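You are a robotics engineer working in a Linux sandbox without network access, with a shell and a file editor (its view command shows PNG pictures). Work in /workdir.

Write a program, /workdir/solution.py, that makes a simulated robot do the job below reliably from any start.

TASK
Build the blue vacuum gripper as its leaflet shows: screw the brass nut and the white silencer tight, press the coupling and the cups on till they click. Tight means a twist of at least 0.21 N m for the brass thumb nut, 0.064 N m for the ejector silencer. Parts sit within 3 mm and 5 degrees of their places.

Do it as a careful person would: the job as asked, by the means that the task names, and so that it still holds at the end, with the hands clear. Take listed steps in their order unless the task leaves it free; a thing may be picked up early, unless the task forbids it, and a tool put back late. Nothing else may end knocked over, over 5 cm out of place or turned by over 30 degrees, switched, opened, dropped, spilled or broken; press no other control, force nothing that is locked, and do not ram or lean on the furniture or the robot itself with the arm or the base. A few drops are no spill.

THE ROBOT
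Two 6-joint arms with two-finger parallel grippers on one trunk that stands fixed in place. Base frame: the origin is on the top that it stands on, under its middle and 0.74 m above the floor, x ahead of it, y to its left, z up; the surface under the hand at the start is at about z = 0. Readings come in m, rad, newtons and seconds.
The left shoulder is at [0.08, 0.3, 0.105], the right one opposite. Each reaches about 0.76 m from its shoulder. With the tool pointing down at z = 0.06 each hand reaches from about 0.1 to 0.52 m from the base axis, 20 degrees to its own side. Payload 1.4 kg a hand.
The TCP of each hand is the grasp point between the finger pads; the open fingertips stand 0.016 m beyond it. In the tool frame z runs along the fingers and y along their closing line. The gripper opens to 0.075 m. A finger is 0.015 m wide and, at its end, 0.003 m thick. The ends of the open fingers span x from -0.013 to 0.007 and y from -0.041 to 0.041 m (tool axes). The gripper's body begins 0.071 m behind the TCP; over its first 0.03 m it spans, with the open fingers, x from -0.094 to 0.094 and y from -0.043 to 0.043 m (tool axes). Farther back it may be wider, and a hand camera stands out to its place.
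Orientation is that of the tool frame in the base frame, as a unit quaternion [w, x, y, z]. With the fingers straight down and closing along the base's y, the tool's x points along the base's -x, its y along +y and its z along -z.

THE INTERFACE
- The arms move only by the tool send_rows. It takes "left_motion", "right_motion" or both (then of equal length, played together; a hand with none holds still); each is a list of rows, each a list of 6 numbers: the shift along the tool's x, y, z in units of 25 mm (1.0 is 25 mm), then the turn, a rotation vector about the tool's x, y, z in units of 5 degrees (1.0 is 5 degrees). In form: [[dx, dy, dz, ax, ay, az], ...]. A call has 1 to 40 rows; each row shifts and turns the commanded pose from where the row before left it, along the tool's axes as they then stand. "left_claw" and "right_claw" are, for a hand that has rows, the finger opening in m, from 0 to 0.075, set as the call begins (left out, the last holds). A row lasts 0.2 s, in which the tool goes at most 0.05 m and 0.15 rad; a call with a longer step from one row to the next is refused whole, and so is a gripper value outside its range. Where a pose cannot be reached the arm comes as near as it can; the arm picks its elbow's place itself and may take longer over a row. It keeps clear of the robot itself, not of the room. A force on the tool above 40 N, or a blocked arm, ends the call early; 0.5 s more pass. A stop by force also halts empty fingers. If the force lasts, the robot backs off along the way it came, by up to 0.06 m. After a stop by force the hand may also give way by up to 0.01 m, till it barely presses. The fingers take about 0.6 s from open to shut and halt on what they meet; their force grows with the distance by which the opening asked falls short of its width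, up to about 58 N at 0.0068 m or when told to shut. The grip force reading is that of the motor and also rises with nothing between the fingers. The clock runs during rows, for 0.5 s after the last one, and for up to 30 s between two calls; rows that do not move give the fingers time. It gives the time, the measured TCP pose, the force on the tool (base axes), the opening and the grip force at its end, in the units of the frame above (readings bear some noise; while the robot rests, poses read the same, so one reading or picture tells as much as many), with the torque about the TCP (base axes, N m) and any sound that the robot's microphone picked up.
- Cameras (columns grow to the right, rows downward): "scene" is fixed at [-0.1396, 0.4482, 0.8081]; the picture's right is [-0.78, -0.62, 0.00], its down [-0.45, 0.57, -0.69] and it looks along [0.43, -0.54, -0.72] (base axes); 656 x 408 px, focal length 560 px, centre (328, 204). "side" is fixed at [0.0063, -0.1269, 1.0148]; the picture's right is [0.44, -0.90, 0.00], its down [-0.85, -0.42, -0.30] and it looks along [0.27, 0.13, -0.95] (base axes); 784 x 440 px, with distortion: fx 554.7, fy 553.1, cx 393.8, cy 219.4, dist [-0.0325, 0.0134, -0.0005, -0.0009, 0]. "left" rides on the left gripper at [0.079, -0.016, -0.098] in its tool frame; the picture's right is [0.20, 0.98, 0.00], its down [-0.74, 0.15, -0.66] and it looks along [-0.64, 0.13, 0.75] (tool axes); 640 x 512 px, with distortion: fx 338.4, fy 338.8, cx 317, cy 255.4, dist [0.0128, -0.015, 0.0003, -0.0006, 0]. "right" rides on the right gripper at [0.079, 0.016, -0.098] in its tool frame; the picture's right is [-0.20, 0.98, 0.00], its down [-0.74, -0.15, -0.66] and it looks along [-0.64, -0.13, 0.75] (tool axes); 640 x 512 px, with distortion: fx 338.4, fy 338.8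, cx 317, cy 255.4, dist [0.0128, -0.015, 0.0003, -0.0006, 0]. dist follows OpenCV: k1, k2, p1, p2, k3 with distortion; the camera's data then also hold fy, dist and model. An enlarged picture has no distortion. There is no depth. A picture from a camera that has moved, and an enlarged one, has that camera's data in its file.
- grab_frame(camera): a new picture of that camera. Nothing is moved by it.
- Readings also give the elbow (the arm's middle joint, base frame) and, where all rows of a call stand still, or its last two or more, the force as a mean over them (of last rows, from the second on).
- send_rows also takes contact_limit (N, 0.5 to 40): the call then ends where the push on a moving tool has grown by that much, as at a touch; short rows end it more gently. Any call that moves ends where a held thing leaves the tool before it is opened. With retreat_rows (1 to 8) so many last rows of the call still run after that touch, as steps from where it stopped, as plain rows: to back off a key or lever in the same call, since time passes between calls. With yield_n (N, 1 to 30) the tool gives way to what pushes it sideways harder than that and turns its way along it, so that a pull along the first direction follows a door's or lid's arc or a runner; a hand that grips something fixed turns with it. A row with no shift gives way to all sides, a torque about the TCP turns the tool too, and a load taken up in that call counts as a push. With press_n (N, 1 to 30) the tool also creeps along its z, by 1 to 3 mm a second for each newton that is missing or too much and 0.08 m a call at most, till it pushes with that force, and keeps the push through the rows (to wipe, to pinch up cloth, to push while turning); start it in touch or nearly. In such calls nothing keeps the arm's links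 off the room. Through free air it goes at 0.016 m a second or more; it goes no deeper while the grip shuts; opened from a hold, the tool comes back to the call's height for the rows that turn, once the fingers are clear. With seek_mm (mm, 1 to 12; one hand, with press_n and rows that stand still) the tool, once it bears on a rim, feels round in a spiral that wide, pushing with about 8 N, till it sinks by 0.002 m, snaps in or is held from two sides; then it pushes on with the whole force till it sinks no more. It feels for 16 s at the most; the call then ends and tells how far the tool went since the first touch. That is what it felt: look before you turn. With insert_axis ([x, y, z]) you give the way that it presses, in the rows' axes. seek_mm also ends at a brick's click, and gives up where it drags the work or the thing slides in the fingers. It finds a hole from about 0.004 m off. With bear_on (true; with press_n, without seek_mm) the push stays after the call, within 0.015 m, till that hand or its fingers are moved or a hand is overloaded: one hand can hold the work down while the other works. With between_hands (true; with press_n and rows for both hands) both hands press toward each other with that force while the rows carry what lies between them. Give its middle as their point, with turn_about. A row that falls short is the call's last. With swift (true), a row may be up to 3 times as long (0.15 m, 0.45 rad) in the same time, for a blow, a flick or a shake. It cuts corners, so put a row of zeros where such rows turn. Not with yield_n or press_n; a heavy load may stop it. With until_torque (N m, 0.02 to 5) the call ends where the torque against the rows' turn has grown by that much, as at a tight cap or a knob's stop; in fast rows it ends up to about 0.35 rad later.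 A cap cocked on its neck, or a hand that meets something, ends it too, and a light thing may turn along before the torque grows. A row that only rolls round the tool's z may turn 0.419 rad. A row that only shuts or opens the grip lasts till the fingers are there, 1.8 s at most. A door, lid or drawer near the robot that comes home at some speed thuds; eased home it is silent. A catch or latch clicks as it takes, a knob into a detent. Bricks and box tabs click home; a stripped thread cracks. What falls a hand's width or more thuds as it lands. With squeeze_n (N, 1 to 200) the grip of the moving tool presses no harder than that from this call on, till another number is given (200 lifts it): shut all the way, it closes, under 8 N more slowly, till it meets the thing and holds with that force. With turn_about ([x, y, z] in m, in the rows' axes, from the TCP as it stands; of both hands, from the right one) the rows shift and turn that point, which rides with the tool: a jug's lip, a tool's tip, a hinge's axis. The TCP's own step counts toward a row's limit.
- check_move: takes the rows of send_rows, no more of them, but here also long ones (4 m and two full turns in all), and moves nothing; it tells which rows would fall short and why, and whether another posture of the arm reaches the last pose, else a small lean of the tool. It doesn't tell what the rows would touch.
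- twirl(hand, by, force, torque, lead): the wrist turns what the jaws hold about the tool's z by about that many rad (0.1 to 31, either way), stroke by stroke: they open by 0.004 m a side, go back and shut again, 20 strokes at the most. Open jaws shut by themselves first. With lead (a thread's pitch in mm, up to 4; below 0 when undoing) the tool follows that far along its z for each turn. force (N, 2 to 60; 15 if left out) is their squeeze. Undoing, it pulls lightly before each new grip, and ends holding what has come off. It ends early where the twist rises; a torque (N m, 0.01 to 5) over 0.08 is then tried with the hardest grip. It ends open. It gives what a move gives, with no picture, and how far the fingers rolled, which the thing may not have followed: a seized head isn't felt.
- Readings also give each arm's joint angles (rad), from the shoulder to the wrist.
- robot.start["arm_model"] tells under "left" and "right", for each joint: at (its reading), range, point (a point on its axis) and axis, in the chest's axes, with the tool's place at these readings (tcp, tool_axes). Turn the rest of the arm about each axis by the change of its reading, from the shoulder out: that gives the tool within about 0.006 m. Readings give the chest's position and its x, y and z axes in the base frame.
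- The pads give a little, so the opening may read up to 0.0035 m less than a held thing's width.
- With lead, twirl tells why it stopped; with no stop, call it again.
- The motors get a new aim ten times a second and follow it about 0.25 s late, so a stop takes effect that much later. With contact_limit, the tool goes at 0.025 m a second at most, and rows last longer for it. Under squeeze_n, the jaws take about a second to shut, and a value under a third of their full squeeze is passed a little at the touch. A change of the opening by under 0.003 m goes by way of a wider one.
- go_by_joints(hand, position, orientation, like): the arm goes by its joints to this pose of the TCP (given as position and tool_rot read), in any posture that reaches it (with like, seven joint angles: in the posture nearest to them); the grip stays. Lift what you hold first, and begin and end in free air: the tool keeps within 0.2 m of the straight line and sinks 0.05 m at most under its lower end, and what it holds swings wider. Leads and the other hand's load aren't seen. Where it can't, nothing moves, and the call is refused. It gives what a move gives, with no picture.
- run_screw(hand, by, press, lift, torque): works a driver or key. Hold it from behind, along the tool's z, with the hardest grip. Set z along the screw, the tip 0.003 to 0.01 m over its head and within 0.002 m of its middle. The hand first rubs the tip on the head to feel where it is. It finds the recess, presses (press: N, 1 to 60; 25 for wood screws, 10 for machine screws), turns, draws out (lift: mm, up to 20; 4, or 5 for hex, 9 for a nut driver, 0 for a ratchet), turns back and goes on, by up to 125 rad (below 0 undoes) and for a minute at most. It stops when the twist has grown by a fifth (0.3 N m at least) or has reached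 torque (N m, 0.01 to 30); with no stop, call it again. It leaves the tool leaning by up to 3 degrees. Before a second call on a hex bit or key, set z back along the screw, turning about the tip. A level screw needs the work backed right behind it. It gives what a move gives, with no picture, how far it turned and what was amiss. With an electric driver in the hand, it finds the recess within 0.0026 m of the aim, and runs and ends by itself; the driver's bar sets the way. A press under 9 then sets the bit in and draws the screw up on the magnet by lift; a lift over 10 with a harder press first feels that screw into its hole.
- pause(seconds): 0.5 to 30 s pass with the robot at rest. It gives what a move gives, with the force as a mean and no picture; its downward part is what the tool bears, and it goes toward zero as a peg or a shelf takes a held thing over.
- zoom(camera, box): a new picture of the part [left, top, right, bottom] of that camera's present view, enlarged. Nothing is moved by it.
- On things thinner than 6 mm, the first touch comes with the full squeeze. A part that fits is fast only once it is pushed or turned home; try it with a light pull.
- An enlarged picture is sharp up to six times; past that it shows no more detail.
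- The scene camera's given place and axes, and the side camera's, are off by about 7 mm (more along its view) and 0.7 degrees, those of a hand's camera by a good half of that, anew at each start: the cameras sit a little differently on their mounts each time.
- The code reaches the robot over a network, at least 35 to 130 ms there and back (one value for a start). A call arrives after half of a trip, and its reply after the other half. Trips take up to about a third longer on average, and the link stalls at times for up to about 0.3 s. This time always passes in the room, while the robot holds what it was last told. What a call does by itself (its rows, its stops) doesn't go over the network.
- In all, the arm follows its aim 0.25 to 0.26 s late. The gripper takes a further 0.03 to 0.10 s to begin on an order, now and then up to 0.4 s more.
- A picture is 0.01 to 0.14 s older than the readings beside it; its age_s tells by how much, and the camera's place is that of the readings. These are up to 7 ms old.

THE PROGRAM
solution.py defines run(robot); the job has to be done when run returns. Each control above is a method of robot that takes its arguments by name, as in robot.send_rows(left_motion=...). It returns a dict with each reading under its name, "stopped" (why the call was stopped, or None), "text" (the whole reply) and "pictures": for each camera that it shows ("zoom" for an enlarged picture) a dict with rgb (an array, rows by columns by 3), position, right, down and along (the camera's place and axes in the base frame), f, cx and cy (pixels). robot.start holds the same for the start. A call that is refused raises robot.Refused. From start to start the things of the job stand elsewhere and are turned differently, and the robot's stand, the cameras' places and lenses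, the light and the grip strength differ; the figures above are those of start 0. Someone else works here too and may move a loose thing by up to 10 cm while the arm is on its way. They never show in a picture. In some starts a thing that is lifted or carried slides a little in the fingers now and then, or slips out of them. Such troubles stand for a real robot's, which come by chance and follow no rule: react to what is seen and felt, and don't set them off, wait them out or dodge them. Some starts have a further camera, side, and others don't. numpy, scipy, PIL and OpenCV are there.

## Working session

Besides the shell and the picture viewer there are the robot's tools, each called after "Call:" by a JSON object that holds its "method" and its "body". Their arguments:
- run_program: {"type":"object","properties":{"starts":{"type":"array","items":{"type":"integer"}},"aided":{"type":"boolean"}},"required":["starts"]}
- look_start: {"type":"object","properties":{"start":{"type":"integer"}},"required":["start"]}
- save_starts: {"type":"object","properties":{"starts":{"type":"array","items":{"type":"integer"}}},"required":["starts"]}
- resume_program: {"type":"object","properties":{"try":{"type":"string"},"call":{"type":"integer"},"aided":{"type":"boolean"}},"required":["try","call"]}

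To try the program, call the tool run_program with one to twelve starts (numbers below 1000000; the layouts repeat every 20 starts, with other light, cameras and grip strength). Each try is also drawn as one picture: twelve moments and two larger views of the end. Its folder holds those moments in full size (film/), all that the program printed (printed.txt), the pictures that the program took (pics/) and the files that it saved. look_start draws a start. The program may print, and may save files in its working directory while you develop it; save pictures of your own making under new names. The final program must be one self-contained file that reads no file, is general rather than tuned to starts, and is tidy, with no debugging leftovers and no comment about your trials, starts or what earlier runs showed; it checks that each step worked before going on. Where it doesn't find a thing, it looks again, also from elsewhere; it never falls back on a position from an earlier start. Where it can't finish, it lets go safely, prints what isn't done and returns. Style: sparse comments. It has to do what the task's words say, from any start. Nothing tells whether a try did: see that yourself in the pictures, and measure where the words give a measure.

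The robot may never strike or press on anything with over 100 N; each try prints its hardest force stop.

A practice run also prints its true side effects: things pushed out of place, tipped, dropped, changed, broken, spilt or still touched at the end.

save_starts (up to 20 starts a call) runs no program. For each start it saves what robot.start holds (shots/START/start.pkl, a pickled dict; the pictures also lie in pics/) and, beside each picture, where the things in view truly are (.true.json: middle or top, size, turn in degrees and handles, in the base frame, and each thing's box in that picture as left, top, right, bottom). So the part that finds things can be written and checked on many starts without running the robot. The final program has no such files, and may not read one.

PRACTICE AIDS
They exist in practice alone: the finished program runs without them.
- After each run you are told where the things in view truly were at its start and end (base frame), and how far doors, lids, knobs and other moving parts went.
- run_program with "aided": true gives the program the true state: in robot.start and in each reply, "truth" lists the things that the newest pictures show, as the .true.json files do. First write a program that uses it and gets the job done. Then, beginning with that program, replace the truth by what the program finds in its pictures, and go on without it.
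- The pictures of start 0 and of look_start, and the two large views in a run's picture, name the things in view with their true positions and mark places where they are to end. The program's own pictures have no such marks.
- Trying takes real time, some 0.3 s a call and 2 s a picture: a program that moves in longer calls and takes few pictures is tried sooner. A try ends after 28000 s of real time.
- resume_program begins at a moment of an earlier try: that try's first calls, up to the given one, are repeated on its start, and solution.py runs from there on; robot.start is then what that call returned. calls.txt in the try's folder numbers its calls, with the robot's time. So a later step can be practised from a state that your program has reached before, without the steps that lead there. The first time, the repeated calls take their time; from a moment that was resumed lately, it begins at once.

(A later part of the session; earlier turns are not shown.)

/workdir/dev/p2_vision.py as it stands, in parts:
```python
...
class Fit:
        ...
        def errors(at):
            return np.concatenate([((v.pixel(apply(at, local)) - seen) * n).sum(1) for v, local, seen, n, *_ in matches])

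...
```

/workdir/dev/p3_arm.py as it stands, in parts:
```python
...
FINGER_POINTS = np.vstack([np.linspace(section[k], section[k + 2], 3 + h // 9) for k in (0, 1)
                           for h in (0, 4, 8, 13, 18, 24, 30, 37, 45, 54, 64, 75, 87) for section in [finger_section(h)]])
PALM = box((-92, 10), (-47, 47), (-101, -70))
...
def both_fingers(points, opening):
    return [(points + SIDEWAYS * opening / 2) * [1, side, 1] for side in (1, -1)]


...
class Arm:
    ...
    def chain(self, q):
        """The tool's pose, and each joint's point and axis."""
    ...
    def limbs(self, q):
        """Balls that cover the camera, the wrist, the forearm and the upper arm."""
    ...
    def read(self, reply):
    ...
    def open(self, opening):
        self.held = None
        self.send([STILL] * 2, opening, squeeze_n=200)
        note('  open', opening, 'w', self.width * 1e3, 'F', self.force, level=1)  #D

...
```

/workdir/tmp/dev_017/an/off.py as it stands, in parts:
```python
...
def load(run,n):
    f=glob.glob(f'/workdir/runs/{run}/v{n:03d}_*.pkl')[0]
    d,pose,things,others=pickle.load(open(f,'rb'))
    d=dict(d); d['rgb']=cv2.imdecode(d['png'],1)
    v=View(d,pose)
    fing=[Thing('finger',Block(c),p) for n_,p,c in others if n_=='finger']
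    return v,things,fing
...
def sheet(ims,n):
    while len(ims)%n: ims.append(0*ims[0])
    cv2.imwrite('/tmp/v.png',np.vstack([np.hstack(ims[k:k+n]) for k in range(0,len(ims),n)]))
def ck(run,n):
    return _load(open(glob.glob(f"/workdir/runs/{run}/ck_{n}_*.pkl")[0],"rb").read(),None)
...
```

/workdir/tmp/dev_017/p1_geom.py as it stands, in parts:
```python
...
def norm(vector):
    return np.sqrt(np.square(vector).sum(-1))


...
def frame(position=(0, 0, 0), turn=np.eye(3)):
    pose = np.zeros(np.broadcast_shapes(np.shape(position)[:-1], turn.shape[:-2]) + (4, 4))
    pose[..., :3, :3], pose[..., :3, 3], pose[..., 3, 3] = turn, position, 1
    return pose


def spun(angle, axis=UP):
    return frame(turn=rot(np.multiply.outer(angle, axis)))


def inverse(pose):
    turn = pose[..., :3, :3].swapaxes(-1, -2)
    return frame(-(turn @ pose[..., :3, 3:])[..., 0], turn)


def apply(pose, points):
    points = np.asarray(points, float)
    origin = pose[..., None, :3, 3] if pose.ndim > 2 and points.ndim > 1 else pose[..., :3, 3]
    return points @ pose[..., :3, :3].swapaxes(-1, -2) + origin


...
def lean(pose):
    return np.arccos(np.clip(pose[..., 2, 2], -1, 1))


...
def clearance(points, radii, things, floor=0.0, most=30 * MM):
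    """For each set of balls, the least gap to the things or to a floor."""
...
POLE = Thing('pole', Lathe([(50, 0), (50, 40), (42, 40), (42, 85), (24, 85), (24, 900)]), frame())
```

```bash
cd /workdir && cat dev/p2_vision.py; cat dev/debug.py; cat dev/build.py
```

```text
# ---------------------------------------------------------------- seeing

class View:
    """A picture with the pose of its camera."""

    def __init__(self, picture, pose=None):
        axes = [picture['right'], picture['down'], picture['along']]
        self.pose = frame(picture['position'], squared(axes)) if pose is None else pose
        self.focal = np.array([picture['f'], picture.get('fy', picture['f'])])
        self.centre = np.array([picture['cx'], picture['cy']])
        self.dist = np.array(picture.get('dist', np.zeros(5)))
        self.size = np.array(picture['rgb'].shape[1::-1])
        smooth = cv2.GaussianBlur(picture['rgb'].astype(np.float32), (0, 0), 0.7)
        red, green, blue = np.moveaxis(np.log(smooth + 8), -1, 0)
        self.tones = np.dstack([(red + green + blue) / 3, red - green, blue - green])
        self.signal = np.sqrt(smooth + 8)

    @property
    def eye(self):
        return self.pose[:3, 3]

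    def bend(self, n):
        k1, k2, p1, p2, k3 = self.dist
        x, y = n[..., 0], n[..., 1]
        r = np.minimum(x * x + y * y, 2.0)
        gain = 1 + r * (k1 + r * (k2 + r * k3))
        return np.stack([x * gain + 2 * p1 * x * y + p2 * (r + 2 * x * x),
                         y * gain + 2 * p2 * x * y + p1 * (r + 2 * y * y)], -1)

    def depth(self, points):
        return (points - self.eye) @ self.pose[:3, 2]

    def pixel(self, points):
        local = (points - self.eye) @ self.pose[:3, :3]
        return self.bend(np.clip(local[..., :2] / np.maximum(local[..., 2:], 5 * MM), -9, 9)) * self.focal + self.centre

    def ray(self, pixels):
        target = (np.asarray(pixels, float) - self.centre) / self.focal
        n = target
        for _ in range(4):
            n = n + target - self.bend(n)
        return np.concatenate([n, np.ones_like(n[..., :1])], -1) @ self.pose[:3, :3].T

    def on_level(self, pixels, height):
        ray = self.ray(pixels)
        return self.eye + ray * (height - self.eye[2]) / np.minimum(ray[..., 2:], -1e-3)

    def shows(self, pixels, border=3):
        return ((pixels > border) & (pixels < self.size - 1 - border)).all(-1)

    def lookup(self, mask, points, border=3):
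        """Which of the points fall on the mask."""
        pixels = self.pixel(points)
        u, v = np.moveaxis(np.clip(pixels, 0, self.size - 1).astype(int), -1, 0)
        return self.shows(pixels, border) & (self.depth(points) > 0.05) & mask[v, u]

    def scale(self, point):
        """Pixels to the metre at that point."""
        return self.focal[0] / max(self.depth(point), 0.02)

    def colours(self):
        light, red, blue = np.moveaxis(cv2.GaussianBlur(self.tones, (0, 0), 0.6), -1, 0)
        mat = (red < -0.22) & (red > -0.65) & (blue < 0.05) & (blue > -0.35)
        level = 4.6
        if (mat & (light > 4)).mean() > 0.05:
            level, mat_red, mat_blue = np.median(self.tones[mat & (light > 4)], axis=0)
            red, blue = red - mat_red - 0.38, blue - mat_blue - 0.13
        warm = red + 0.5 * blue
        dark = light < level - 0.8
        return {'brass': (blue < -0.42) & (warm < 0),
                'orange': (red > 0.3) & (warm >= 0),
                'blue': (blue > 0.17) & (red < -0.4),
                'pale': (np.abs(red + 0.03) < 0.17) & (np.abs(blue) < 0.2) & (light > level - 0.6),
                'dark': dark,
                'mat': (np.abs(red + 0.38) < 0.15) & (np.abs(blue + 0.13) < 0.17) & ~dark}

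    def draw(self, canvas, points, value=1, corner=(0, 0)):
        if len(points):
            hull = cv2.convexHull(((self.pixel(points) - corner) * 8).round().astype(np.int32))
            cv2.fillConvexPoly(canvas, hull, value, shift=3)

    def cover(self, things, margin=0):
        canvas = np.zeros(self.size[::-1], np.uint8)
        for thing in things:
            for points, _ in thing.shape.pieces:
                self.draw(canvas, in_front(self, apply(thing.pose, points)))
        return cv2.dilate(canvas, np.ones((2 * margin + 1,) * 2, np.uint8)) > 0


def in_front(view, points, near=0.02):
    """The corners of a convex solid, cut off where it reaches behind the camera."""
    depth = view.depth(points) - near
    front, back = points[depth > 0], points[depth <= 0]
    share = (depth[depth > 0][:, None] / (depth[depth > 0][:, None] - depth[depth <= 0]))[..., None]
    return np.r_[front, (front[:, None] + share * (back - front[:, None])).reshape(-1, 3)]


def sample(image, pixels):
    pixels = pixels.astype(np.float32)
    return cv2.remap(image, pixels[..., 0], pixels[..., 1], cv2.INTER_LINEAR, borderMode=cv2.BORDER_REPLICATE)


def hidden(points, eye, things, margin=0.0):
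    """Which points lie behind one of the things, seen from the eye."""
    covered = np.zeros(len(points), bool)
    way = unit(eye - points)
    for thing in things:
        along = ((thing.middle - points) * way).sum(1)
        miss = norm(points + along[:, None] * way - thing.middle)
        reach = thing.shape.reach + margin
        near = np.flatnonzero(~covered & (miss < reach) & (along > -reach))
        if len(near):
            first = np.maximum(along[near] - reach, 0.4 * MM + 2 * margin)
            last = np.minimum(along[near] + reach, norm(eye - points[near]))
            steps = first[:, None] + (last - first)[:, None] * np.linspace(0, 1, 60)
            local = apply(inverse(thing.pose), points[near, None] + steps[..., None] * way[near, None])
            inside = thing.shape.gap(local) < margin if margin else thing.shape.contains(local)
            covered[near] = inside.any(1)
    return covered


def outline(view, things, others):
    """The visible edges of the things: points, their pixels and the normals in the picture."""
    points, ahead = [], []
    for thing in things:
        edges = thing.shape.edges(apply(inverse(thing.pose), view.eye))
        points.append(apply(thing.pose, edges[:, :3]))
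        ahead.append(apply(thing.pose, edges[:, :3] + 0.1 * MM * edges[:, 3:]))
    points, ahead = np.vstack(points), np.vstack(ahead)
    pixels = view.pixel(points)
    keep = view.shows(pixels) & (view.depth(points) > 0.03)
    keep[keep] = ~hidden(points[keep], view.eye, things)
    keep[keep] = ~hidden(points[keep], view.eye, others, 0.8 * MM)
    tangents = unit(view.pixel(ahead[keep]) - pixels[keep])
    return points[keep], pixels[keep], tangents[:, ::-1] * [-1, 1]


def best_shift(view, pixels, normals, reach):
    """The shift in the picture, up to reach pixels, that lays an outline on the most edges, and its worth."""
    step = max(1.0, reach / 14)
    signal = cv2.GaussianBlur(view.signal, (0, 0), 0.6 * step)
    grid = np.arange(-reach, reach + 0.1, step)
    shifts = np.stack(np.meshgrid(grid, grid), -1).reshape(-1, 2)
    spots = pixels + shifts[:, None]
    change = norm(sample(signal, spots + normals * step) - sample(signal, spots - normals * step))
    score = (change / (change + 1.0)).mean(1) * (1 - 0.1 * (shifts ** 2).sum(1) / reach ** 2)
    return shifts[np.argmax(score)], score.max()


def find_edges(view, pixels, normals, reach):
    """For each point, the offset along its normal of the likeliest edge, and that edge's strength."""
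    offsets = np.arange(-int(reach) - 2, int(reach) + 2.1, 0.5)
    spots = pixels[:, None] + normals[:, None] * offsets[:, None]
    side = normals[:, None, ::-1] * [-1, 1]
    profile = sum(sample(view.signal, spots + k * side) for k in (-1.5, 0, 1.5)) / 3
    change = norm(profile[:, 4:] - profile[:, :-4])
    left, mid, right = change[:, :-2], change[:, 1:-1], change[:, 2:]
    offsets = offsets[3:-3]
    worth = np.sqrt(mid) * ((mid >= left) & (mid > right)) * np.exp(-0.7 * (offsets / reach) ** 2)
    k = np.argmax(worth, axis=1)
    a, b, c = (values[np.arange(len(k)), k] for values in (left, mid, right))
    between = np.clip(0.25 * (a - c) / np.minimum(a - 2 * b + c, -1e-6), -0.25, 0.25)
    return offsets[k] + between, b * (worth.max(1) > 0)


@dataclass
class Fit:
    pose: np.ndarray
    support: float
    count: int
    information: np.ndarray


def fit_pose(views, things, others=(), search=4 * MM, spread=(4 * MM, 4 * DEG), first=1.5 * MM):
    """Lays the edges of rigidly joined things on the pictures and gives the pose of the first."""
    start = pose = things[0].pose
    origin = inverse(start)
    prior = np.diag(1 / np.repeat(spread, 3) ** 2) if len(spread) == 2 else np.diag(1 / np.square(spread))

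    def outlines():
        return [(view, *outline(view, placed(things, pose @ origin), others)) for view in views]

    view, points, pixels, normals = outlines()[0]
    if search and len(points) > 8:
        middle = points.mean(0)
        shift = best_shift(view, pixels, normals, search * view.scale(middle))[0] / view.scale(middle)
        start = pose = shifted(pose, view.pose[:3, :2] @ shift)
    support, count, information = 0.0, 0, np.zeros((6, 6))
    for reach in first * np.array([1, 0.6, 0.35, 0.2, 0.2]):
        matches = []
        for view, points, pixels, normals in outlines():
            if len(points):
                span = max(reach * view.scale(points.mean(0)), 1.5)
                offsets, strength = find_edges(view, pixels, normals, span)
                matches.append((view, apply(inverse(pose), points), pixels + normals * offsets[:, None], normals,
                                np.clip(strength / 0.4 - 0.4, 0, 1), np.full(len(points), max(span / 3, 0.5))))
        if sum(len(match[1]) for match in matches) < 12:
            return Fit(pose, 0.0, 0, information)
        trust, width = (np.concatenate([match[k] for match in matches]) for k in (4, 5))

        def errors(at):
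            return np.concatenate([((v.pixel(apply(at, local)) - seen) * n).sum(1) for v, local, seen, n, *_ in matches])

        slope = (np.array([errors(at) for at in nudged(pose, np.eye(6) * 1e-6)]) - errors(pose)).T / 1e-6
        for _ in range(4):
            error = errors(pose)
            weight = trust / (1 + (error / width) ** 2) ** 2 / (3 * width) ** 2
            information = slope.T @ (weight[:, None] * slope)
            pull = slope.T @ (weight * error) + prior @ difference(pose, start)
            pose = nudged(pose, -np.linalg.solve(information + prior, pull))
        good = (trust > 0.3) & (np.abs(errors(pose)) < 1.5 * width)
        support, count = good.mean(), int(good.sum())
    return Fit(pose, support, count, information)


def search_pose(view, things, others):
    """As fit_pose, from a guess that may be centimetres and some degrees off."""
    start = things[0].pose
    points, _, normals = outline(view, things, others)
    if len(points) < 30:
        return Fit(start, 0.0, 0, np.zeros((6, 6)))
    scale, guesses = view.scale(points.mean(0)), []
    for yaw, nearer in zip(*grid(np.arange(-9, 10, 3) * DEG, [-14 * MM, 0, 14 * MM])):
        pose = nudged(start, np.r_[unit(view.eye - points.mean(0)) * nearer, UP * yaw])
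        shift, worth = best_shift(view, view.pixel(apply(pose @ inverse(start), points[::2])), normals[::2], 28 * MM * scale)
        guesses.append((worth, shifted(pose, view.pose[:3, :2] @ shift / scale)))
    fits = []
    for _, pose in sorted(guesses, key=lambda guess: -guess[0])[:8]:
        for first in (7 * MM, 3 * MM):
            fit = fit_pose([view], placed(things, pose @ inverse(start)), others, 0, (10 * MM, 4 * DEG), first)
            pose = fit.pose
        fits.append(fit)
        if fit.support > 0.7:
            break
    return max(fits, key=lambda fit: fit.support)


def edge_worth(view, signal, thing, others, step):
    """How strongly a blurred picture changes across the thing's outline."""
    _, pixels, normals = outline(view, [thing], others)
    if len(pixels) < 12:
        return 0.0
    change = norm(np.subtract(*sample(signal, np.array([pixels + normals * step, pixels - normals * step]))))
    return (change / (change + 1.0)).mean()


def placed(things, pose):
    return [thing.at(pose @ thing.pose) for thing in things]


def silhouette(view, thing, corner, size):
    """For each of the thing's colours, where it shows in a window of the picture."""
    canvas = np.zeros(size[::-1], np.uint8)
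    pieces = [(apply(thing.pose, points), colour) for points, colour in thing.shape.pieces]
    names = sorted({colour for _, colour in pieces})
    for points, colour in sorted(pieces, key=lambda piece: -norm(piece[0].mean(0) - view.eye)):
        view.draw(canvas, points, names.index(colour) + 1, corner)
    return {name: canvas == k + 1 for k, name in enumerate(names)}


def match(view, colours, free, thing, middle, extent):
    """Slides a resting part over a blob of colour; gives how well it explains it, and where."""
    level = thing.middle[2]
    thing = thing.at(shifted(thing.pose, view.on_level(middle, level) - thing.middle))
    pixels = view.pixel(apply(thing.pose, thing.shape.corners))
    corner, size = np.floor(pixels.min(0)).astype(int) - 1, np.ceil(np.ptp(pixels, axis=0)).astype(int) + 3
    if size.max() > 500:
        return -np.inf, thing
    slide = np.maximum(np.abs(extent - size) // 2, size // 4) + 3
    window = np.stack(np.meshgrid(*[np.arange(c - s, c + n + s) for c, n, s in zip(corner, size, slide)]), -1)
    inside = view.shows(window, 0)
    x, y = np.moveaxis(np.clip(window, 0, view.size - 1), -1, 0)
    gain = 0
    for colour, mask in silhouette(view, thing, corner, size).items():
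        worth = np.where(colours[colour][y, x], 1, np.where(colours['mat'][y, x], -1, -0.2)) * (inside & free[y, x])
        gain = gain + cv2.matchTemplate(worth.astype(np.float32), mask.astype(np.float32), cv2.TM_CCORR)
    _, best, _, at = cv2.minMaxLoc(gain)
    thing.pose = shifted(thing.pose, view.on_level(view.pixel(thing.middle) + at - slide, level) - thing.middle)
    return best * (1.12 if lean(thing.pose) < 0.1 else 1), thing


KINDS = {'pale': ('plate', 'rack', 'silencer'), 'orange': ('cup',), 'brass': ('stem', 'nut'),
         'blue': ('coupling',), 'dark': ('coupling',)}


def spot(view, colours, free, ground):
    """The parts that stand out from the ground, as far as the free pixels of a picture show them."""
    found, free = [], free.copy()
    for colour, names in KINDS.items():
        left = (cv2.morphologyEx(colours[colour].astype(np.uint8), cv2.MORPH_OPEN, np.ones((3, 3))) > 0) & ground
        for _ in range(12):
            count, labels, stats, centres = cv2.connectedComponentsWithStats((left & free).astype(np.uint8))
            areas = [stats[k, 4] / view.scale(view.on_level(centres[k], 0.015)) ** 2 * (stats[k, 4] > 20)
                     for k in range(1, count)]
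            if max(areas, default=0) < (8 * MM) ** 2:
                break
            blob = labels == np.argmax(areas) + 1
            pixels = np.argwhere(blob)[:, ::-1]
            extent, usable = np.ptp(pixels, axis=0), free & ground if colour == 'pale' else free
            tries = [match(view, colours, usable, Thing(name, SHAPES[name], rest), pixels.mean(0), extent)
                     for name in names for rest in RESTS[name]]
            tries = [match(view, colours, usable, thing, view.pixel(thing.middle), extent)
                     for _, thing in sorted(tries, key=lambda result: -result[0])[:8]]
            thing = max(tries, key=lambda result: result[0])[1]
            shown = silhouette(view, thing, (0, 0), view.size)
            whole = np.any(list(shown.values()), axis=0)
            grown = cv2.dilate(whole.astype(np.uint8), np.ones((7, 7))) > 0
            right, area = np.array([((mask & usable & colours[name]).sum(), (mask & usable).sum())
                                    for name, mask in shown.items()]).T
            visible = (whole & usable).sum() / max(whole.sum(), 1)
            in_frame = view.shows(view.pixel(apply(thing.pose, thing.shape.corners)), 0).mean()
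            fill = right.sum() / max(area.sum(), 1) * (right >= 0.25 * area).all()
            spill = (colours[colour] & ground & grown & ~whole).sum() / max((grown & ~whole).sum(), 1)
            note('blob', colour, thing.name, round(lean(thing.pose) / DEG), thing.middle, np.array([fill, spill, visible, in_frame]), level=2)  #D
            if fill > 0.55 and spill < 0.45 and visible * in_frame > 0.6:
                thing.score = fill * (visible * in_frame) ** 2 * view.scale(thing.middle) * MM
                found.append(thing)
                free &= ~grown
            if thing not in found or not (blob & whole).any():
                left &= ~blob
    return found


# ---- debugging
import time as _time, pickle as _pickle, os as _os
np.set_printoptions(precision=1, suppress=True, linewidth=250)
_state = dict(n=0, t=0.0, calls=0, truth=None)
def note(*a, level=0):
    with open('log.txt', 'a') as f:
        f.write(f"{'  ' * level}[{_state['t']:.0f} #{_state['calls']}] " + ' '.join(
            (np.array2string(x * 1e3) + 'mm' if x.shape == (3,) and np.abs(x).max() < 0.8 and a[0] != '  moved' and a[0] != '  eased' and a[0] != 'F' and a[0] != '  grip' else np.array2string(x, precision=2 if np.abs(x).max() < 1.5 else 1)) if isinstance(x, np.ndarray) else f'{x:.3g}' if isinstance(x, float) else str(x) for x in a) + '\n')
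_View = View.__init__
def _init(s, picture, pose=None):
    _View(s, picture, pose); s.pic = picture
View.__init__ = _init
def show(view, tag, things=(), others=(), text='', free=None, joined=False):
    im = (255 * (view.pic['rgb'][:, :, ::-1] / 255.) ** .7).astype(np.uint8).copy()
    if free is not None: im[~free] = im[~free] * 0.6 + np.array([40, 0, 40])
    for group in ([list(things)] if tag in ('body',) else [[t] for t in things]):
        if group:
            for p in outline(view, group, others)[1]: cv2.circle(im, tuple((p * 8).round().astype(int).tolist()), 6, (0, 0, 255), -1, 16, 3)
    _state['n'] += 1
    cv2.putText(im, f"{_state['n']} #{_state['calls']} {tag} {text}", (4, 24), 0, .8, (255, 0, 255), 2)
    cv2.imwrite(f"v{_state['n']:03d}_{tag}.jpg", im, [1, 88])
    if KEEP:
        d = {k: v for k, v in view.pic.items() if k != 'rgb'}; d['png'] = cv2.imencode('.webp', view.pic['rgb'], [64, 97])[1]
        _pickle.dump((d, view.pose, [(t.name, t.pose) for t in things], [(t.name, t.pose, t.shape.corners if t.name == 'finger' else None) for t in others]), open(f"v{_state['n']:03d}_{tag}.pkl", 'wb'))
KEEP = True
class Spy:
    def __init__(s, robot): s._r = robot; s.start = robot.start; s.Refused = robot.Refused
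    def __getattr__(s, name):
        def call(**k):
            r = getattr(s._r, name)(**k); _state['calls'] += 1; _state['t'] = r.get('t', _state['t'])
            if 'truth' in r: _state['truth'] = r['truth']
            with open('texts.txt', 'a') as f: f.write(f"#{_state['calls']} {name} { {a: (len(b) if a.endswith('motion') else b) for a, b in k.items()} } " + ' | '.join(l for l in r.get('text', '').split('\n') if not l.startswith(('left_', 'right_', 'chest', 't:'))) [:700] + '\n')
            return r
        return call
class _P(_pickle.Pickler):
    def persistent_id(s, o):
        if isinstance(o, Spy): return ('robot',)
        if isinstance(o, type) and globals().get(o.__name__) is o and o.__module__ == Job.__module__: return ('class', o.__name__)
        for k, v in SHAPES.items():
            if o is v: return ('shape', k)
        if isinstance(o, np.ndarray) and o.size > 400000: return ('none',)
def mark(job, tag):
    with open(f"ck_{_state['calls']}_{tag}.pkl", 'wb') as f: _P(f).dump(job)
    note('MARK', tag)
def _load(data, robot):
    import io
    class U(_pickle.Unpickler):
        def persistent_load(s, p):
            return robot if p[0] == 'robot' else globals()[p[1]] if p[0] == 'class' else SHAPES[p[1]] if p[0] == 'shape' else None
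    return U(io.BytesIO(data)).load()
Arm.__hash__ = lambda s: id(s) >> 4
_run = run
_RESUME = None
def run(robot):
    t = _time.process_time()
    try:
        if _RESUME:
            import base64, zlib
            _state['calls'] = _RESUME[0]
            resumed(_load(zlib.decompress(base64.b85decode(_RESUME[1])), Spy(robot)))
        else: _run(Spy(robot))
    except Exception:
        import traceback; note(traceback.format_exc()); print(traceback.format_exc()[-500:])
    note('cpu', _time.process_time() - t)
import sys,re,glob,base64,zlib
args=sys.argv[1:]
parts=['p1_geom','p2_vision','p3_arm','p4_cell','p5_job']
s=''.join(open(f'/workdir/dev/{p}.py').read() for p in parts+[a for a in args if a!='final' and ':' not in a])
if 'final' in args: s=''.join(l for l in s.splitlines(True) if not l.rstrip().endswith('#D'))
else: s+=open('/workdir/dev/debug.py').read()
for a in args:
    if ':' in a:
        run,n=a.split(':'); f=glob.glob(f'/workdir/runs/{run}/ck_{n}_*.pkl')[0]
        s+=f'_RESUME = ({n}, {base64.b85encode(zlib.compress(open(f,"rb").read()))!r})\n'
compile(s,'solution.py','exec')
open('/workdir/solution.py','w').write(s); print(len(s.splitlines()),'lines',len(s))
```

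```bash
cd /workdir && grep -n "out of reach" runs/01[6-9]*/texts.txt | cut -c1-420 | head -30; echo; cat dev/x2.py; cat /tmp/g2.py 2>/dev/null | head -60; ls -la /tmp/gq.pkl runs/020_start3/
```

```text
runs/018_start4/texts.txt:337:#337 send_rows {'right_motion': 2, 'squeeze_n': 200, 'right_claw': 0.0312} right hand out of reach, approached as far as the arm can: row 1 (row 1: the arm can't take that pose from this posture; short by 0.0 m and 0.052 rad) | right joints allow a turn about the tool's z of: [0.175, -4.014]
runs/019_start3/texts.txt:102:#102 send_rows {'right_motion': 5, 'right_claw': 0.063} right hand out of reach, approached as far as the arm can: row 3 (row 3: the arm would meet the robot's body; short by 0.005 m and 0.0 rad) | right joints allow a turn about the tool's z of: [0.0, 0.0]
runs/019_start3/texts.txt:105:#105 send_rows {'right_motion': 9} right hand out of reach, approached as far as the arm can: row 1 (row 1: the arm would meet the robot's body; short by 0.003 m and 0.035 rad) | right joints allow a turn about the tool's z of: [0.0, 0.0]
runs/019_start3/texts.txt:106:#106 send_rows {'right_motion': 5} right hand out of reach, approached as far as the arm can: row 1 (row 1: the arm would meet the robot's body; short by 0.013 m and 0.035 rad) | right joints allow a turn about the tool's z of: [0.0, 0.0]
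runs/019_start3/texts.txt:107:#107 send_rows {'right_motion': 9} right hand out of reach, approached as far as the arm can: row 1 (row 1: the arm would meet the robot's body; short by 0.012 m and 0.052 rad) | right joints allow a turn about the tool's z of: [0.0, 0.0]
runs/019_start3/texts.txt:108:#108 send_rows {'right_motion': 9} right hand out of reach, approached as far as the arm can: row 1 (row 1: the arm would meet the robot's body; short by 0.017 m and 0.052 rad) | right joints allow a turn about the tool's z of: [0.0, 0.0]
runs/019_start3/texts.txt:119:#119 send_rows {'right_motion': 3, 'right_claw': 0.063} right hand out of reach, approached as far as the arm can: row 1 (row 1: the arm would meet the robot's body; short by 0.007 m and 0.0 rad) | right joints allow a turn about the tool's z of: [0.0, 0.0]
runs/019_start3/texts.txt:122:#122 send_rows {'right_motion': 9} right hand out of reach, approached as far as the arm can: row 1 (row 1: the arm would meet the robot's body; short by 0.003 m and 0.035 rad) | right joints allow a turn about the tool's z of: [0.0, 0.0]
runs/019_start3/texts.txt:123:#123 send_rows {'right_motion': 5} right hand out of reach, approached as far as the arm can: row 1 (row 1: the arm would meet the robot's body; short by 0.013 m and 0.035 rad) | right joints allow a turn about the tool's z of: [0.0, 0.0]
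runs/019_start3/texts.txt:124:#124 send_rows {'right_motion': 9} right hand out of reach, approached as far as the arm can: row 1 (row 1: the arm would meet the robot's body; short by 0.014 m and 0.035 rad) | right joints allow a turn about the tool's z of: [0.0, 0.0]
runs/019_start3/texts.txt:125:#125 send_rows {'right_motion': 9} right hand out of reach, approached as far as the arm can: row 1 (row 1: the arm would meet the robot's body; short by 0.017 m and 0.035 rad) | right joints allow a turn about the tool's z of: [0.0, 0.0]
runs/019_start3/texts.txt:135:#135 send_rows {'right_motion': 5, 'right_claw': 0.063} right hand out of reach, approached as far as the arm can: row 3 (row 3: the arm would meet the robot's body; short by 0.006 m and 0.017 rad) | right joints allow a turn about the tool's z of: [3.84, -0.524]
runs/019_start3/texts.txt:138:#138 send_rows {'right_motion': 9} right hand out of reach, approached as far as the arm can: row 1 (row 1: the arm would meet the robot's body; short by 0.003 m and 0.035 rad) | right joints allow a turn about the tool's z of: [3.84, -0.524]
runs/019_start3/texts.txt:139:#139 send_rows {'right_motion': 5} right hand out of reach, approached as far as the arm can: row 1 (row 1: the arm would meet the robot's body; short by 0.014 m and 0.035 rad) | right joints allow a turn about the tool's z of: [3.84, -0.524]
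runs/019_start3/texts.txt:140:#140 send_rows {'right_motion': 9} right hand out of reach, approached as far as the arm can: row 1 (row 1: the arm would meet the robot's body; short by 0.012 m and 0.035 rad) | right joints allow a turn about the tool's z of: [3.84, -0.524]
runs/019_start3/texts.txt:141:#141 send_rows {'right_motion': 9} right hand out of reach, approached as far as the arm can: row 1 (row 1: the arm would meet the robot's body; short by 0.015 m and 0.035 rad) | right joints allow a turn about the tool's z of: [3.84, -0.524]
runs/019_start3/texts.txt:153:#153 send_rows {'right_motion': 5, 'right_claw': 0.063} right hand out of reach, approached as far as the arm can: row 3 (row 3: the arm would meet the robot's body; short by 0.005 m and 0.0 rad) | right joints allow a turn about the tool's z of: [4.014, -0.175]
runs/019_start3/texts.txt:156:#156 send_rows {'right_motion': 9} right hand out of reach, approached as far as the arm can: row 2 (row 2: the arm would meet the robot's body; short by 0.015 m and 0.052 rad) | right joints allow a turn about the tool's z of: [4.014, -0.175]
runs/019_start3/texts.txt:157:#157 send_rows {'right_motion': 5} right hand out of reach, approached as far as the arm can: row 1 (row 1: the arm would meet the robot's body; short by 0.013 m and 0.035 rad) | right joints allow a turn about the tool's z of: [4.014, -0.175]
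runs/019_start3/texts.txt:158:#158 send_rows {'right_motion': 9} right hand out of reach, approached as far as the arm can: row 1 (row 1: the arm would meet the robot's body; short by 0.012 m and 0.052 rad) | right joints allow a turn about the tool's z of: [4.014, -0.175]
runs/019_start3/texts.txt:159:#159 send_rows {'right_motion': 9} right hand out of reach, approached as far as the arm can: row 1 (row 1: the arm would meet the robot's body; short by 0.015 m and 0.052 rad) | right joints allow a turn about the tool's z of: [4.014, -0.175]
runs/019_start3/texts.txt:167:#167 send_rows {'right_motion': 3, 'right_claw': 0.063} right hand out of reach, approached as far as the arm can: row 1 (row 1: the arm would meet the robot's body; short by 0.007 m and 0.0 rad) | right joints allow a turn about the tool's z of: [0.873, -3.491]
runs/019_start3/texts.txt:171:#171 send_rows {'right_motion': 9} right hand out of reach, approached as far as the arm can: row 1 (row 1: the arm would meet the robot's body; short by 0.005 m and 0.052 rad) | right joints allow a turn about the tool's z of: [0.873, -3.491]
runs/019_start3/texts.txt:172:#172 send_rows {'right_motion': 5} right hand out of reach, approached as far as the arm can: row 1 (row 1: the arm would meet the robot's body; short by 0.013 m and 0.035 rad) | right joints allow a turn about the tool's z of: [0.873, -3.491]
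runs/019_start3/texts.txt:173:#173 send_rows {'right_motion': 9} right hand out of reach, approached as far as the arm can: row 1 (row 1: the arm would meet the robot's body; short by 0.015 m and 0.052 rad) | right joints allow a turn about the tool's z of: [0.873, -3.491]
runs/019_start3/texts.txt:174:#174 send_rows {'right_motion': 9} right hand out of reach, approached as far as the arm can: row 1 (row 1: the arm would meet the robot's body; short by 0.017 m and 0.052 rad) | right joints allow a turn about the tool's z of: [0.873, -3.491]
runs/019_start3/texts.txt:183:#183 send_rows {'right_motion': 3, 'right_claw': 0.063} right hand out of reach, approached as far as the arm can: row 1 (row 1: the arm would meet the robot's body; short by 0.006 m and 0.0 rad) | right joints allow a turn about the tool's z of: [0.0, -3.665]
runs/019_start3/texts.txt:186:#186 send_rows {'right_motion': 9} right hand out of reach, approached as far as the arm can: row 1 (row 1: the arm would meet the robot's body; short by 0.004 m and 0.035 rad) | right joints allow a turn about the tool's z of: [0.0, 0.0]
runs/019_start3/texts.txt:187:#187 send_rows {'right_motion': 5} right hand out of reach, approached as far as the arm can: row 1 (row 1: the arm would meet the robot's body; short by 0.012 m and 0.035 rad) | right joints allow a turn about the tool's z of: [0.0, 0.0]
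runs/019_start3/texts.txt:188:#188 send_rows {'right_motion': 9} right hand out of reach, approached as far as the arm can: row 1 (row 1: the arm would meet the robot's body; short by 0.014 m and 0.017 rad) | right joints allow a turn about the tool's z of: [0.0, 0.0]



def build(self):
    import pickle, re
    for arm in self.arms:
        arm.move(hand_pose(arm.tool()[:3, 3] * [0.65, 1, 0] + 0.14 * UP, 0.0), step=0.036, opening=WIDEST)
    self.body = frame([0.34, 0, 0.044])
    for arm in self.arms:
        q = self.parking(arm); arm.follow(arm.sweep(arm.q, q), wait=1)
    arm, out, rng = self.arms[0], [], np.random.default_rng(0)
    for home, opening in (([1.1, 0.1, 1.5, 1.3, np.pi / 2, 0], 0.03), ([1.1, 0.1, 1.5, 1.3, np.pi / 2, 0], 0.075)):
        arm.follow(arm.sweep(arm.q, np.array(home)), opening, wait=3)
        n = 0
        while n < 260:
            p = np.r_[rng.uniform([-0.04, -0.42], [0.24, 0.06]), 0.018]
            pose = hand_pose(p, rng.uniform(-np.pi, np.pi), rng.uniform(-0.7, 0.7) * (rng.random() < 0.6))
            up = arm.joints_for(shifted(pose, np.outer(np.linspace(0.12, 0, 16), UP)))
            if not reachable(up[-4:]).all(): continue
            up = up[reachable(up)]
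            if arm.gaps(up[-1], [POLE], opening) < -0.02 or arm.gaps(up[-1], [POLE], opening) > 0.029 and norm(p[:2]) > 0.2 and norm(p[:2] - arm.points[0][:2]) > 0.2: continue
            path = np.r_[np.linspace(arm.aim, up[0], 25)[1:], up[1:]]
            rows, last = [], arm.chain(arm.aim)[0]
            for goal in arm.chain(path)[0]:
                step = difference(goal, last)
                rows.append(np.r_[step[:3] @ last[:3, :3] / 0.025, step[3:] @ last[:3, :3] / (5 * DEG)].tolist()); last = goal
            try: r = arm.robot.check_move(right_motion=rows)
            except Exception as e: note('refused', e); continue
            if n < 6: note({k: v for k, v in r.items() if k != 'pictures'})
            out.append((opening, path, r['text'])); n += 1
    pickle.dump(out, open('guard.pkl', 'wb'))
    raise Trouble('mapped')
Job.build = build
exec(open('/workdir/dev/an/off.py').read())
np.set_printoptions(precision=3)
Q,Y,O,S=pickle.load(open('/tmp/gq.pkl','rb'))
job=ck('018_start3',103); arm=job.arms[0]
tool,points,axes=arm.chain(Q)
print(arm.points)
# arm points
names=[];P=[]
for x in range(-100,101,20):
  for y in range(-60,61,20):
    for z in range(-220,21,20):
      names.append(('tool',x,y,z)); P.append(apply(tool,np.array([x,y,z])*MM))
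for k in (2,3,4):
  for s in np.linspace(0,1,9):
    names.append(('link',k,s)); P.append(points[:,k]*(1-s)+points[:,k+1 if k<5 else k]*s)
for s in range(-60,61,15):
    names.append(('motor',s)); P.append(points[:,4]+axes[:,4]*s*MM)
P=np.array(P,np.float32)
B=[];bn=[]
base=arm.points[0]
# vertical segments
segs=[]
for c,nm in ((np.zeros(2),'pole'),(base[:2],'foot')):
  for dx in range(-40,41,20):
    for dy in range(-40,41,20):
      for z0,z1 in ((0,0),(0,.03),(0,.06),(0,.09),(0,.12),(0,.15),(.06,.06),(.09,.09),(.12,.12),(.15,.15),(.09,.15),(0,.25),(0,1)):
        segs.append((nm,dx,dy,z0,z1,c+np.array([dx,dy])*MM))
res=[]
free=Y==0
for nm,dx,dy,z0,z1,c in segs:
    d=np.sqrt(((P[...,:2]-c.astype(np.float32))**2).sum(-1)+(P[...,2]-P[...,2].clip(z0,z1))**2)
    th=np.partition(d[:,free],2,axis=1)[:,2]
    cov=d[:,~free]<th[:,None]+1*MM
    for i in np.argsort(-cov.sum(1))[:25]: res.append((cov[i],names[i],(nm,dx,dy,z0,z1),th[i]))
left=np.ones((~free).sum(),bool)
for _ in range(14):
    c,n,s,th=max(res,key=lambda r:(r[0]&left).sum())
    print(n,s,round(th*1e3),(c&left).sum(),c.sum()); left&=~c
print(left.sum(),len(left))
-rw-r--r-- 1 agent agent 315273 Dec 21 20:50 /tmp/gq.pkl

runs/020_start3/:
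total 2536
drwxr-xr-x  4 agent agent    4096 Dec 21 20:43 .
drwxr-xr-x 43 agent agent    4096 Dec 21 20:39 ..
-rw-r--r--  1 agent agent   11476 Jan  1  1970 calls.txt
drwxr-xr-x  2 agent agent    4096 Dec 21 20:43 film
-rw-r--r--  1 agent agent 1332305 Jan  1  1970 film.png
-rw-r--r--  1 agent agent 1033984 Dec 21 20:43 guard.pkl
-rw-r--r--  1 agent agent    3666 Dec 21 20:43 log.txt
drwxr-xr-x  2 agent agent    4096 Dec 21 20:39 pics
-rw-r--r--  1 agent agent      96 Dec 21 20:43 printed.txt
-rw-r--r--  1 agent agent  102259 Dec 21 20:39 solution.py
-rw-r--r--  1 agent agent   78672 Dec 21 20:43 texts.txt
```

```bash
cd /workdir && cat dev/an/off.py; cat /tmp/g.py; cat > /tmp/g3.py <<'E'
exec(open('/workdir/dev/an/off.py').read())
np.set_printoptions(precision=2, linewidth=200)
Q,Y,O,S=pickle.load(open('/tmp/gq.pkl','rb'))
job=ck('018_start3',103); arm=job.arms[0]
print(arm.limits, arm.points, arm.rest)
tool,points,axes=arm.chain(Q)
print(len(Q),Y.sum())
import matplotlib
E
python /tmp/g3.py
```

```text
import pickle,os,sys,glob,cv2,numpy as np
os.chdir('/tmp')
exec(open('/workdir/solution.py').read())
KEEP=False
def load(run,n):
    f=glob.glob(f'/workdir/runs/{run}/v{n:03d}_*.pkl')[0]
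    d,pose,things,others=pickle.load(open(f,'rb'))
    d=dict(d); d['rgb']=cv2.imdecode(d['png'],1)
    v=View(d,pose)
    fing=[Thing('finger',Block(c),p) for n_,p,c in others if n_=='finger']
    return v,things,fing
def draw(v,things,others=(),z=1,box=None,joined=False):
    im=(255*(v.pic['rgb'][:,:,::-1]/255.)**.7).astype(np.uint8).copy()
    im=cv2.resize(im,None,fx=z,fy=z,interpolation=cv2.INTER_CUBIC)
    P=[]
    for g in ([things] if joined else [[t] for t in things]):
        for p in outline(v,g,others)[1]:
            P.append(p); cv2.circle(im,tuple((((p+.5)*z-.5)*8).round().astype(int).tolist()),10,(0,0,255),-1,16,3)
    if box and P:
        c=((np.min(P,0)+np.max(P,0))/2*z); im=cv2.getRectSubPix(im,(box,box),tuple(c.tolist()))
    return im
def sheet(ims,n):
    while len(ims)%n: ims.append(0*ims[0])
    cv2.imwrite('/tmp/v.png',np.vstack([np.hstack(ims[k:k+n]) for k in range(0,len(ims),n)]))
def ck(run,n):
    return _load(open(glob.glob(f"/workdir/runs/{run}/ck_{n}_*.pkl")[0],"rb").read(),None)
def fit_shape(make,p0,steps,cases,rounds=4):
    """cases: (view, pose, others, spread)"""
    p=np.array(p0,float); poses=[c[1] for c in cases]
    def score(p,keep=False):
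        sh=make(p); tot=0
        for i,(v,_,o,sp) in enumerate(cases):
            f=fit_pose([v],[Thing('x',sh,poses[i])],o,0,sp,0.8*MM)
            if keep: poses[i]=f.pose
            _,px,nr=outline(v,[Thing('x',sh,f.pose)],o)
            c=norm(sample(v.signal,(px+nr)[None])-sample(v.signal,(px-nr)[None]))[0]
            tot+=(c/(c+.7)).mean()
        return tot/len(cases)
    best=score(p,True)
    for r in range(rounds):
        for k,s in enumerate(steps):
            for d in (1,-1):
                while s:
                    q=p.copy(); q[k]+=d*s/(1+r)
                    sc=score(q)
                    if sc>best+1e-4: p=q; best=max(sc,score(p,True))
                    else: break
        print(r,round(best,3),np.round(p,2).tolist(),flush=True)
    return p,poses
exec(open('/workdir/dev/an/off.py').read())
import re
np.set_printoptions(precision=2)
out=pickle.load(open('/workdir/runs/020_start3/guard.pkl','rb'))
job=ck('018_start3',103); arm=job.arms[0]
Q=[];Y=[];O=[];S=[]
for op,path,t in out:
    m=re.search(r'short: row (\d+).*short by ([\d.]+) m and ([\d.]+)',t)
    k=int(m[1])-1 if m else len(path)
    for i in range(max(k-8,0),k): Q.append(path[i]);Y.append(0);O.append(op);S.append(0)
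    if m: Q.append(path[k]);Y.append(1);O.append(op);S.append(float(m[2]))
Q,Y,O,S=map(np.array,(Q,Y,O,S))
pickle.dump((Q,Y,O,S),open('/tmp/gq.pkl','wb'))
tool,points,axes=arm.chain(Q)
def hand(op): return np.vstack([PALM.corners]+both_fingers(FINGER_POINTS,op))
F={}
H=np.array([apply(t,hand(o)) for t,o in zip(tool,O)])
e=arm.errors.copy(); arm.errors[:]=0
L,R=arm.limbs(Q)
F['hand-pole']=clearance(H,np.zeros(1),[POLE],-1,.2)
F['cam-pole']=clearance(L[:,:3],R[:3],[POLE],-1,.2)
F['wrist-pole']=clearance(L[:,3:8],R[3:8],[POLE],-1,.2)
F['fore-pole']=clearance(L[:,8:],R[8:],[POLE],-1,.2)
F['hand-foot']=clearance(H,np.zeros(1),arm.foot()[:1],-1,.2)
F['cam-foot']=clearance(L[:,:3],R[:3],arm.foot()[:1],-1,.2)
F['wrist-foot']=clearance(L[:,3:8],R[3:8],arm.foot()[:1],-1,.2)
for k,v in F.items(): print(k,'free min',np.sort(v[Y==0])[[0,5,20]]*1e3)
print(list(F))
idx=np.flatnonzero(Y==1)
for i in idx[:70]:
    print(O[i],Q[i],(tool[i,:3,3]*1e3).round(),np.array([v[i] for v in F.values()]).__mul__(1e3).round(),S[i])
[[-2.58  3.02]
 [-1.54  2.06]
 [ 0.03  3.05]
 [-1.54  1.54]
 [ 0.03  3.11]
 [-2.06  2.06]] [[ 0.06 -0.3   0.06]
 [ 0.08 -0.3   0.1 ]
 [ 0.19 -0.3   0.34]
 [ 0.45 -0.3   0.36]
 [ 0.48 -0.3   0.29]
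 [ 0.44 -0.3   0.25]] [0.01 0.45 1.29 1.43 1.56 0.01]
4374 214Traceback (most recent call last):
  File "/tmp/g3.py", line 8, in <module>
    import matplotlib
ModuleNotFoundError: No module named 'matplotlib'
```

```bash
cd /workdir && cat > /tmp/g3.py <<'E'
exec(open('/workdir/dev/an/off.py').read())
np.set_printoptions(precision=2, linewidth=200)
Q,Y,O,S=pickle.load(open('/tmp/gq.pkl','rb'))
job=ck('018_start3',103); arm=job.arms[0]; arm.errors[:]=0
tool,points,axes=arm.chain(Q)
def hand(op): return np.vstack([PALM.corners]+both_fingers(FINGER_POINTS,op))
H=np.array([apply(t,hand(o)) for t,o in zip(tool,O)])
L,R=arm.limbs(Q)
pole=np.minimum(clearance(H,np.zeros(1),[POLE],-1,.2),clearance(L,R,[POLE],-1,.2))
foot=np.minimum(clearance(H,np.zeros(1),arm.foot()[:1],-1,.2),clearance(L[:,:8],R[:8],arm.foot()[:1],-1,.2))
def plot(x,y,xr,yr,sel,name):
    im=np.full((500,500,3),255,np.uint8)
    for c,col in ((0,(0,160,0)),(1,(0,0,255))):
        for a,b in zip(x[sel&(Y==c)],y[sel&(Y==c)]):
            cv2.circle(im,(int((a-xr[0])/(xr[1]-xr[0])*500),int(500-(b-yr[0])/(yr[1]-yr[0])*500)),1+2*c,col,-1)
    cv2.putText(im,f'{name} {xr} {yr}',(4,14),0,.45,(0,0,0),1); cv2.rectangle(im,(0,0),(499,499),(0,0,0))
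    return im
A=np.ones(len(Q),bool)
r=norm((tool[:,:3,3]-arm.points[0])[:,:2])
ims=[plot(pole*1e3,foot*1e3,(-30,120),(-30,120),A,'pole/foot'),
 plot(Q[:,1],Q[:,2],(-1.2,1),(1,3.1),pole>.03,'q1/q2 (pole>30)'),
 plot(tool[:,0,3],tool[:,1,3],(-.1,.3),(-.4,0.0),A,'tcp'),
 plot(points[:,3,0],points[:,3,1],(-.1,.3),(-.4,0.0),A,'wrist'),
 plot(norm((points[:,3]-arm.points[0])[:,:2]),points[:,3,2],(0,.4),(0.1,.5),pole>.03,'wrist r,z'),
 plot(r,tool[:,2,3],(0,.4),(0,.2),pole>.03,'tcp r,z')]
sheet(ims,3)
E
python /tmp/g3.py
```

```text
(no output)
```

View /tmp/v.png

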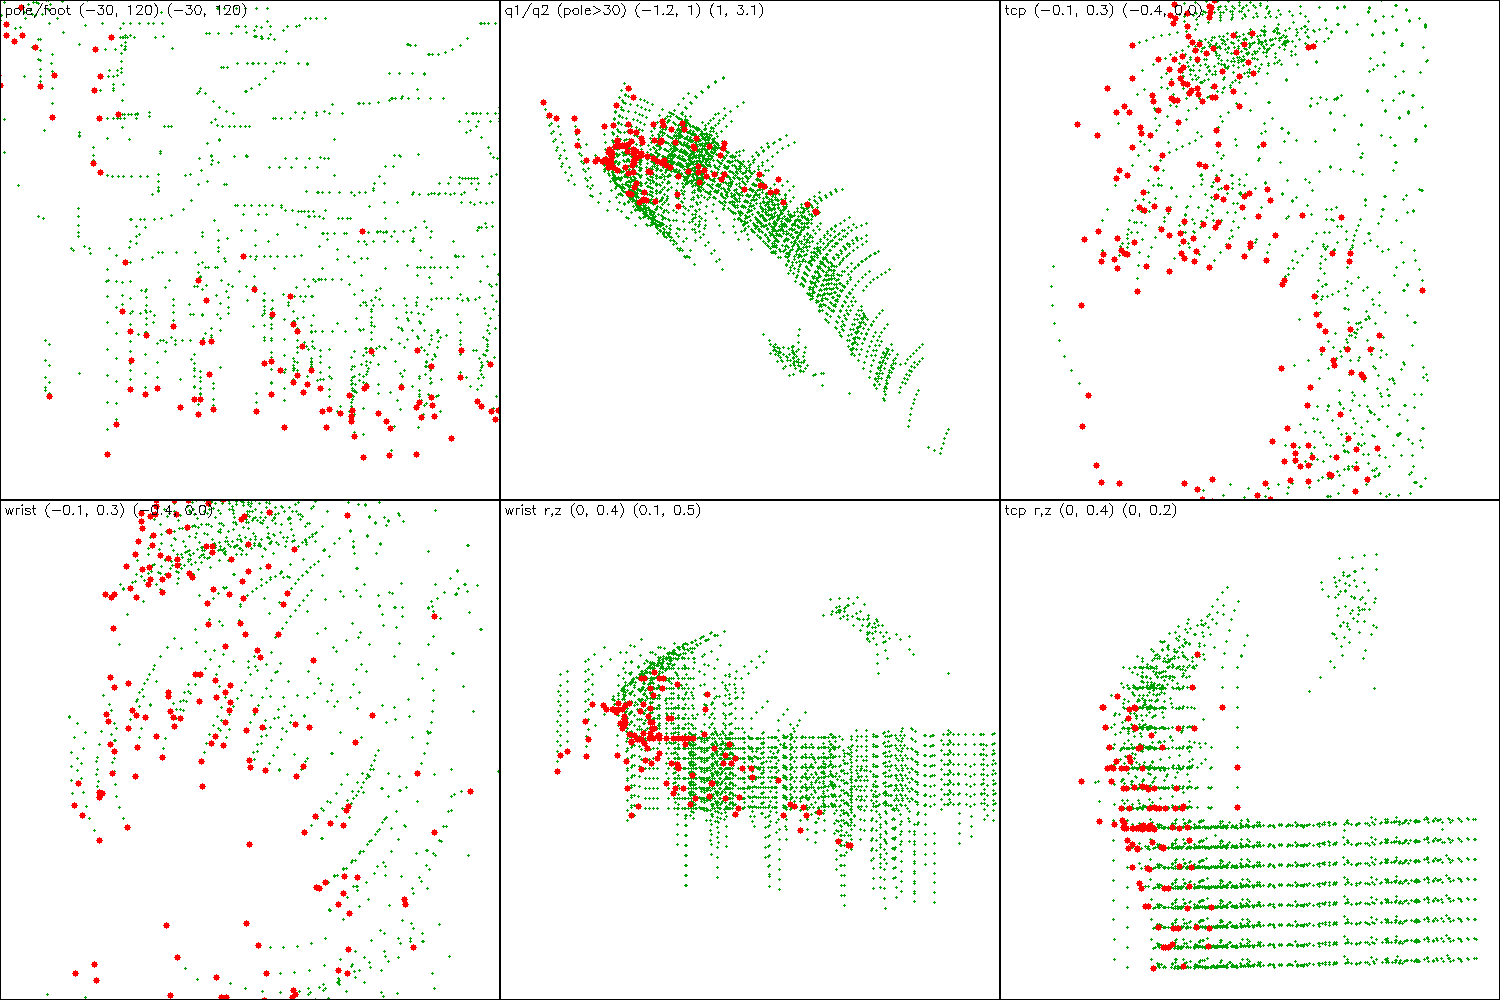

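```bash
cd /workdir && cat > /tmp/g4.py <<'E'
exec(open('/workdir/dev/an/off.py').read())
np.set_printoptions(precision=2, linewidth=200)
Q,Y,O,S=pickle.load(open('/tmp/gq.pkl','rb'))
job=ck('018_start3',103); arm=job.arms[0]; arm.errors[:]=0
tool,points,axes=arm.chain(Q)
def hand(op): return np.vstack([PALM.corners]+both_fingers(FINGER_POINTS,op))
H=np.array([apply(t,hand(o)) for t,o in zip(tool,O)])
L,R=arm.limbs(Q)
pole=np.minimum(clearance(H,np.zeros(1),[POLE],-1,.2),clearance(L,R,[POLE],-1,.2))
# the shoulder's top in the tool frame
link=frame(arm.points[0]*[1,1,0])@spun(Q[:,0])
def plot(x,y,xr,yr,sel,name):
    im=np.full((500,500,3),255,np.uint8)
    for c,col in ((0,(0,160,0)),(1,(0,0,255))):
        for a,b in zip(x[sel&(Y==c)],y[sel&(Y==c)]):
            cv2.circle(im,(int((a-xr[0])/(xr[1]-xr[0])*500),int(500-(b-yr[0])/(yr[1]-yr[0])*500)),1+2*c,col,-1)
    cv2.putText(im,f'{name} {xr} {yr}',(4,14),0,.45,(0,0,0),1); cv2.rectangle(im,(0,0),(499,499),(0,0,0))
    return im
p=apply(inverse(tool)@link,[0.02,0,0.105])*1e3
up=np.abs(lean(tool)-np.pi)<0.02
sel=(pole>0.025)
ims=[plot(p[:,0],p[:,1],(-200,200),(-200,200),sel&up&(tool[:,2,3]<.072),'shoulder in tool xy, upright, low'),
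 plot(p[:,0],p[:,1],(-200,200),(-200,200),sel&up&(tool[:,2,3]>.072),'xy upright high'),
 plot(p[:,0],p[:,1],(-200,200),(-200,200),sel&~up,'xy tilted'),
 plot(norm(p[:,:2]),-p[:,2],(0,200),(-100,200),sel&up,'r, -z upright'),
 plot(norm(p[:,:2]),-p[:,2],(0,200),(-100,200),sel&~up,'r, -z tilted'),
 plot(Q[:,5],norm(p[:,:2]),(-2.2,2.2),(0,200),sel&up&(tool[:,2,3]<.072),'roll, r')]
sheet(ims,3)
E
python /tmp/g4.py
```

```text
(no output)
```

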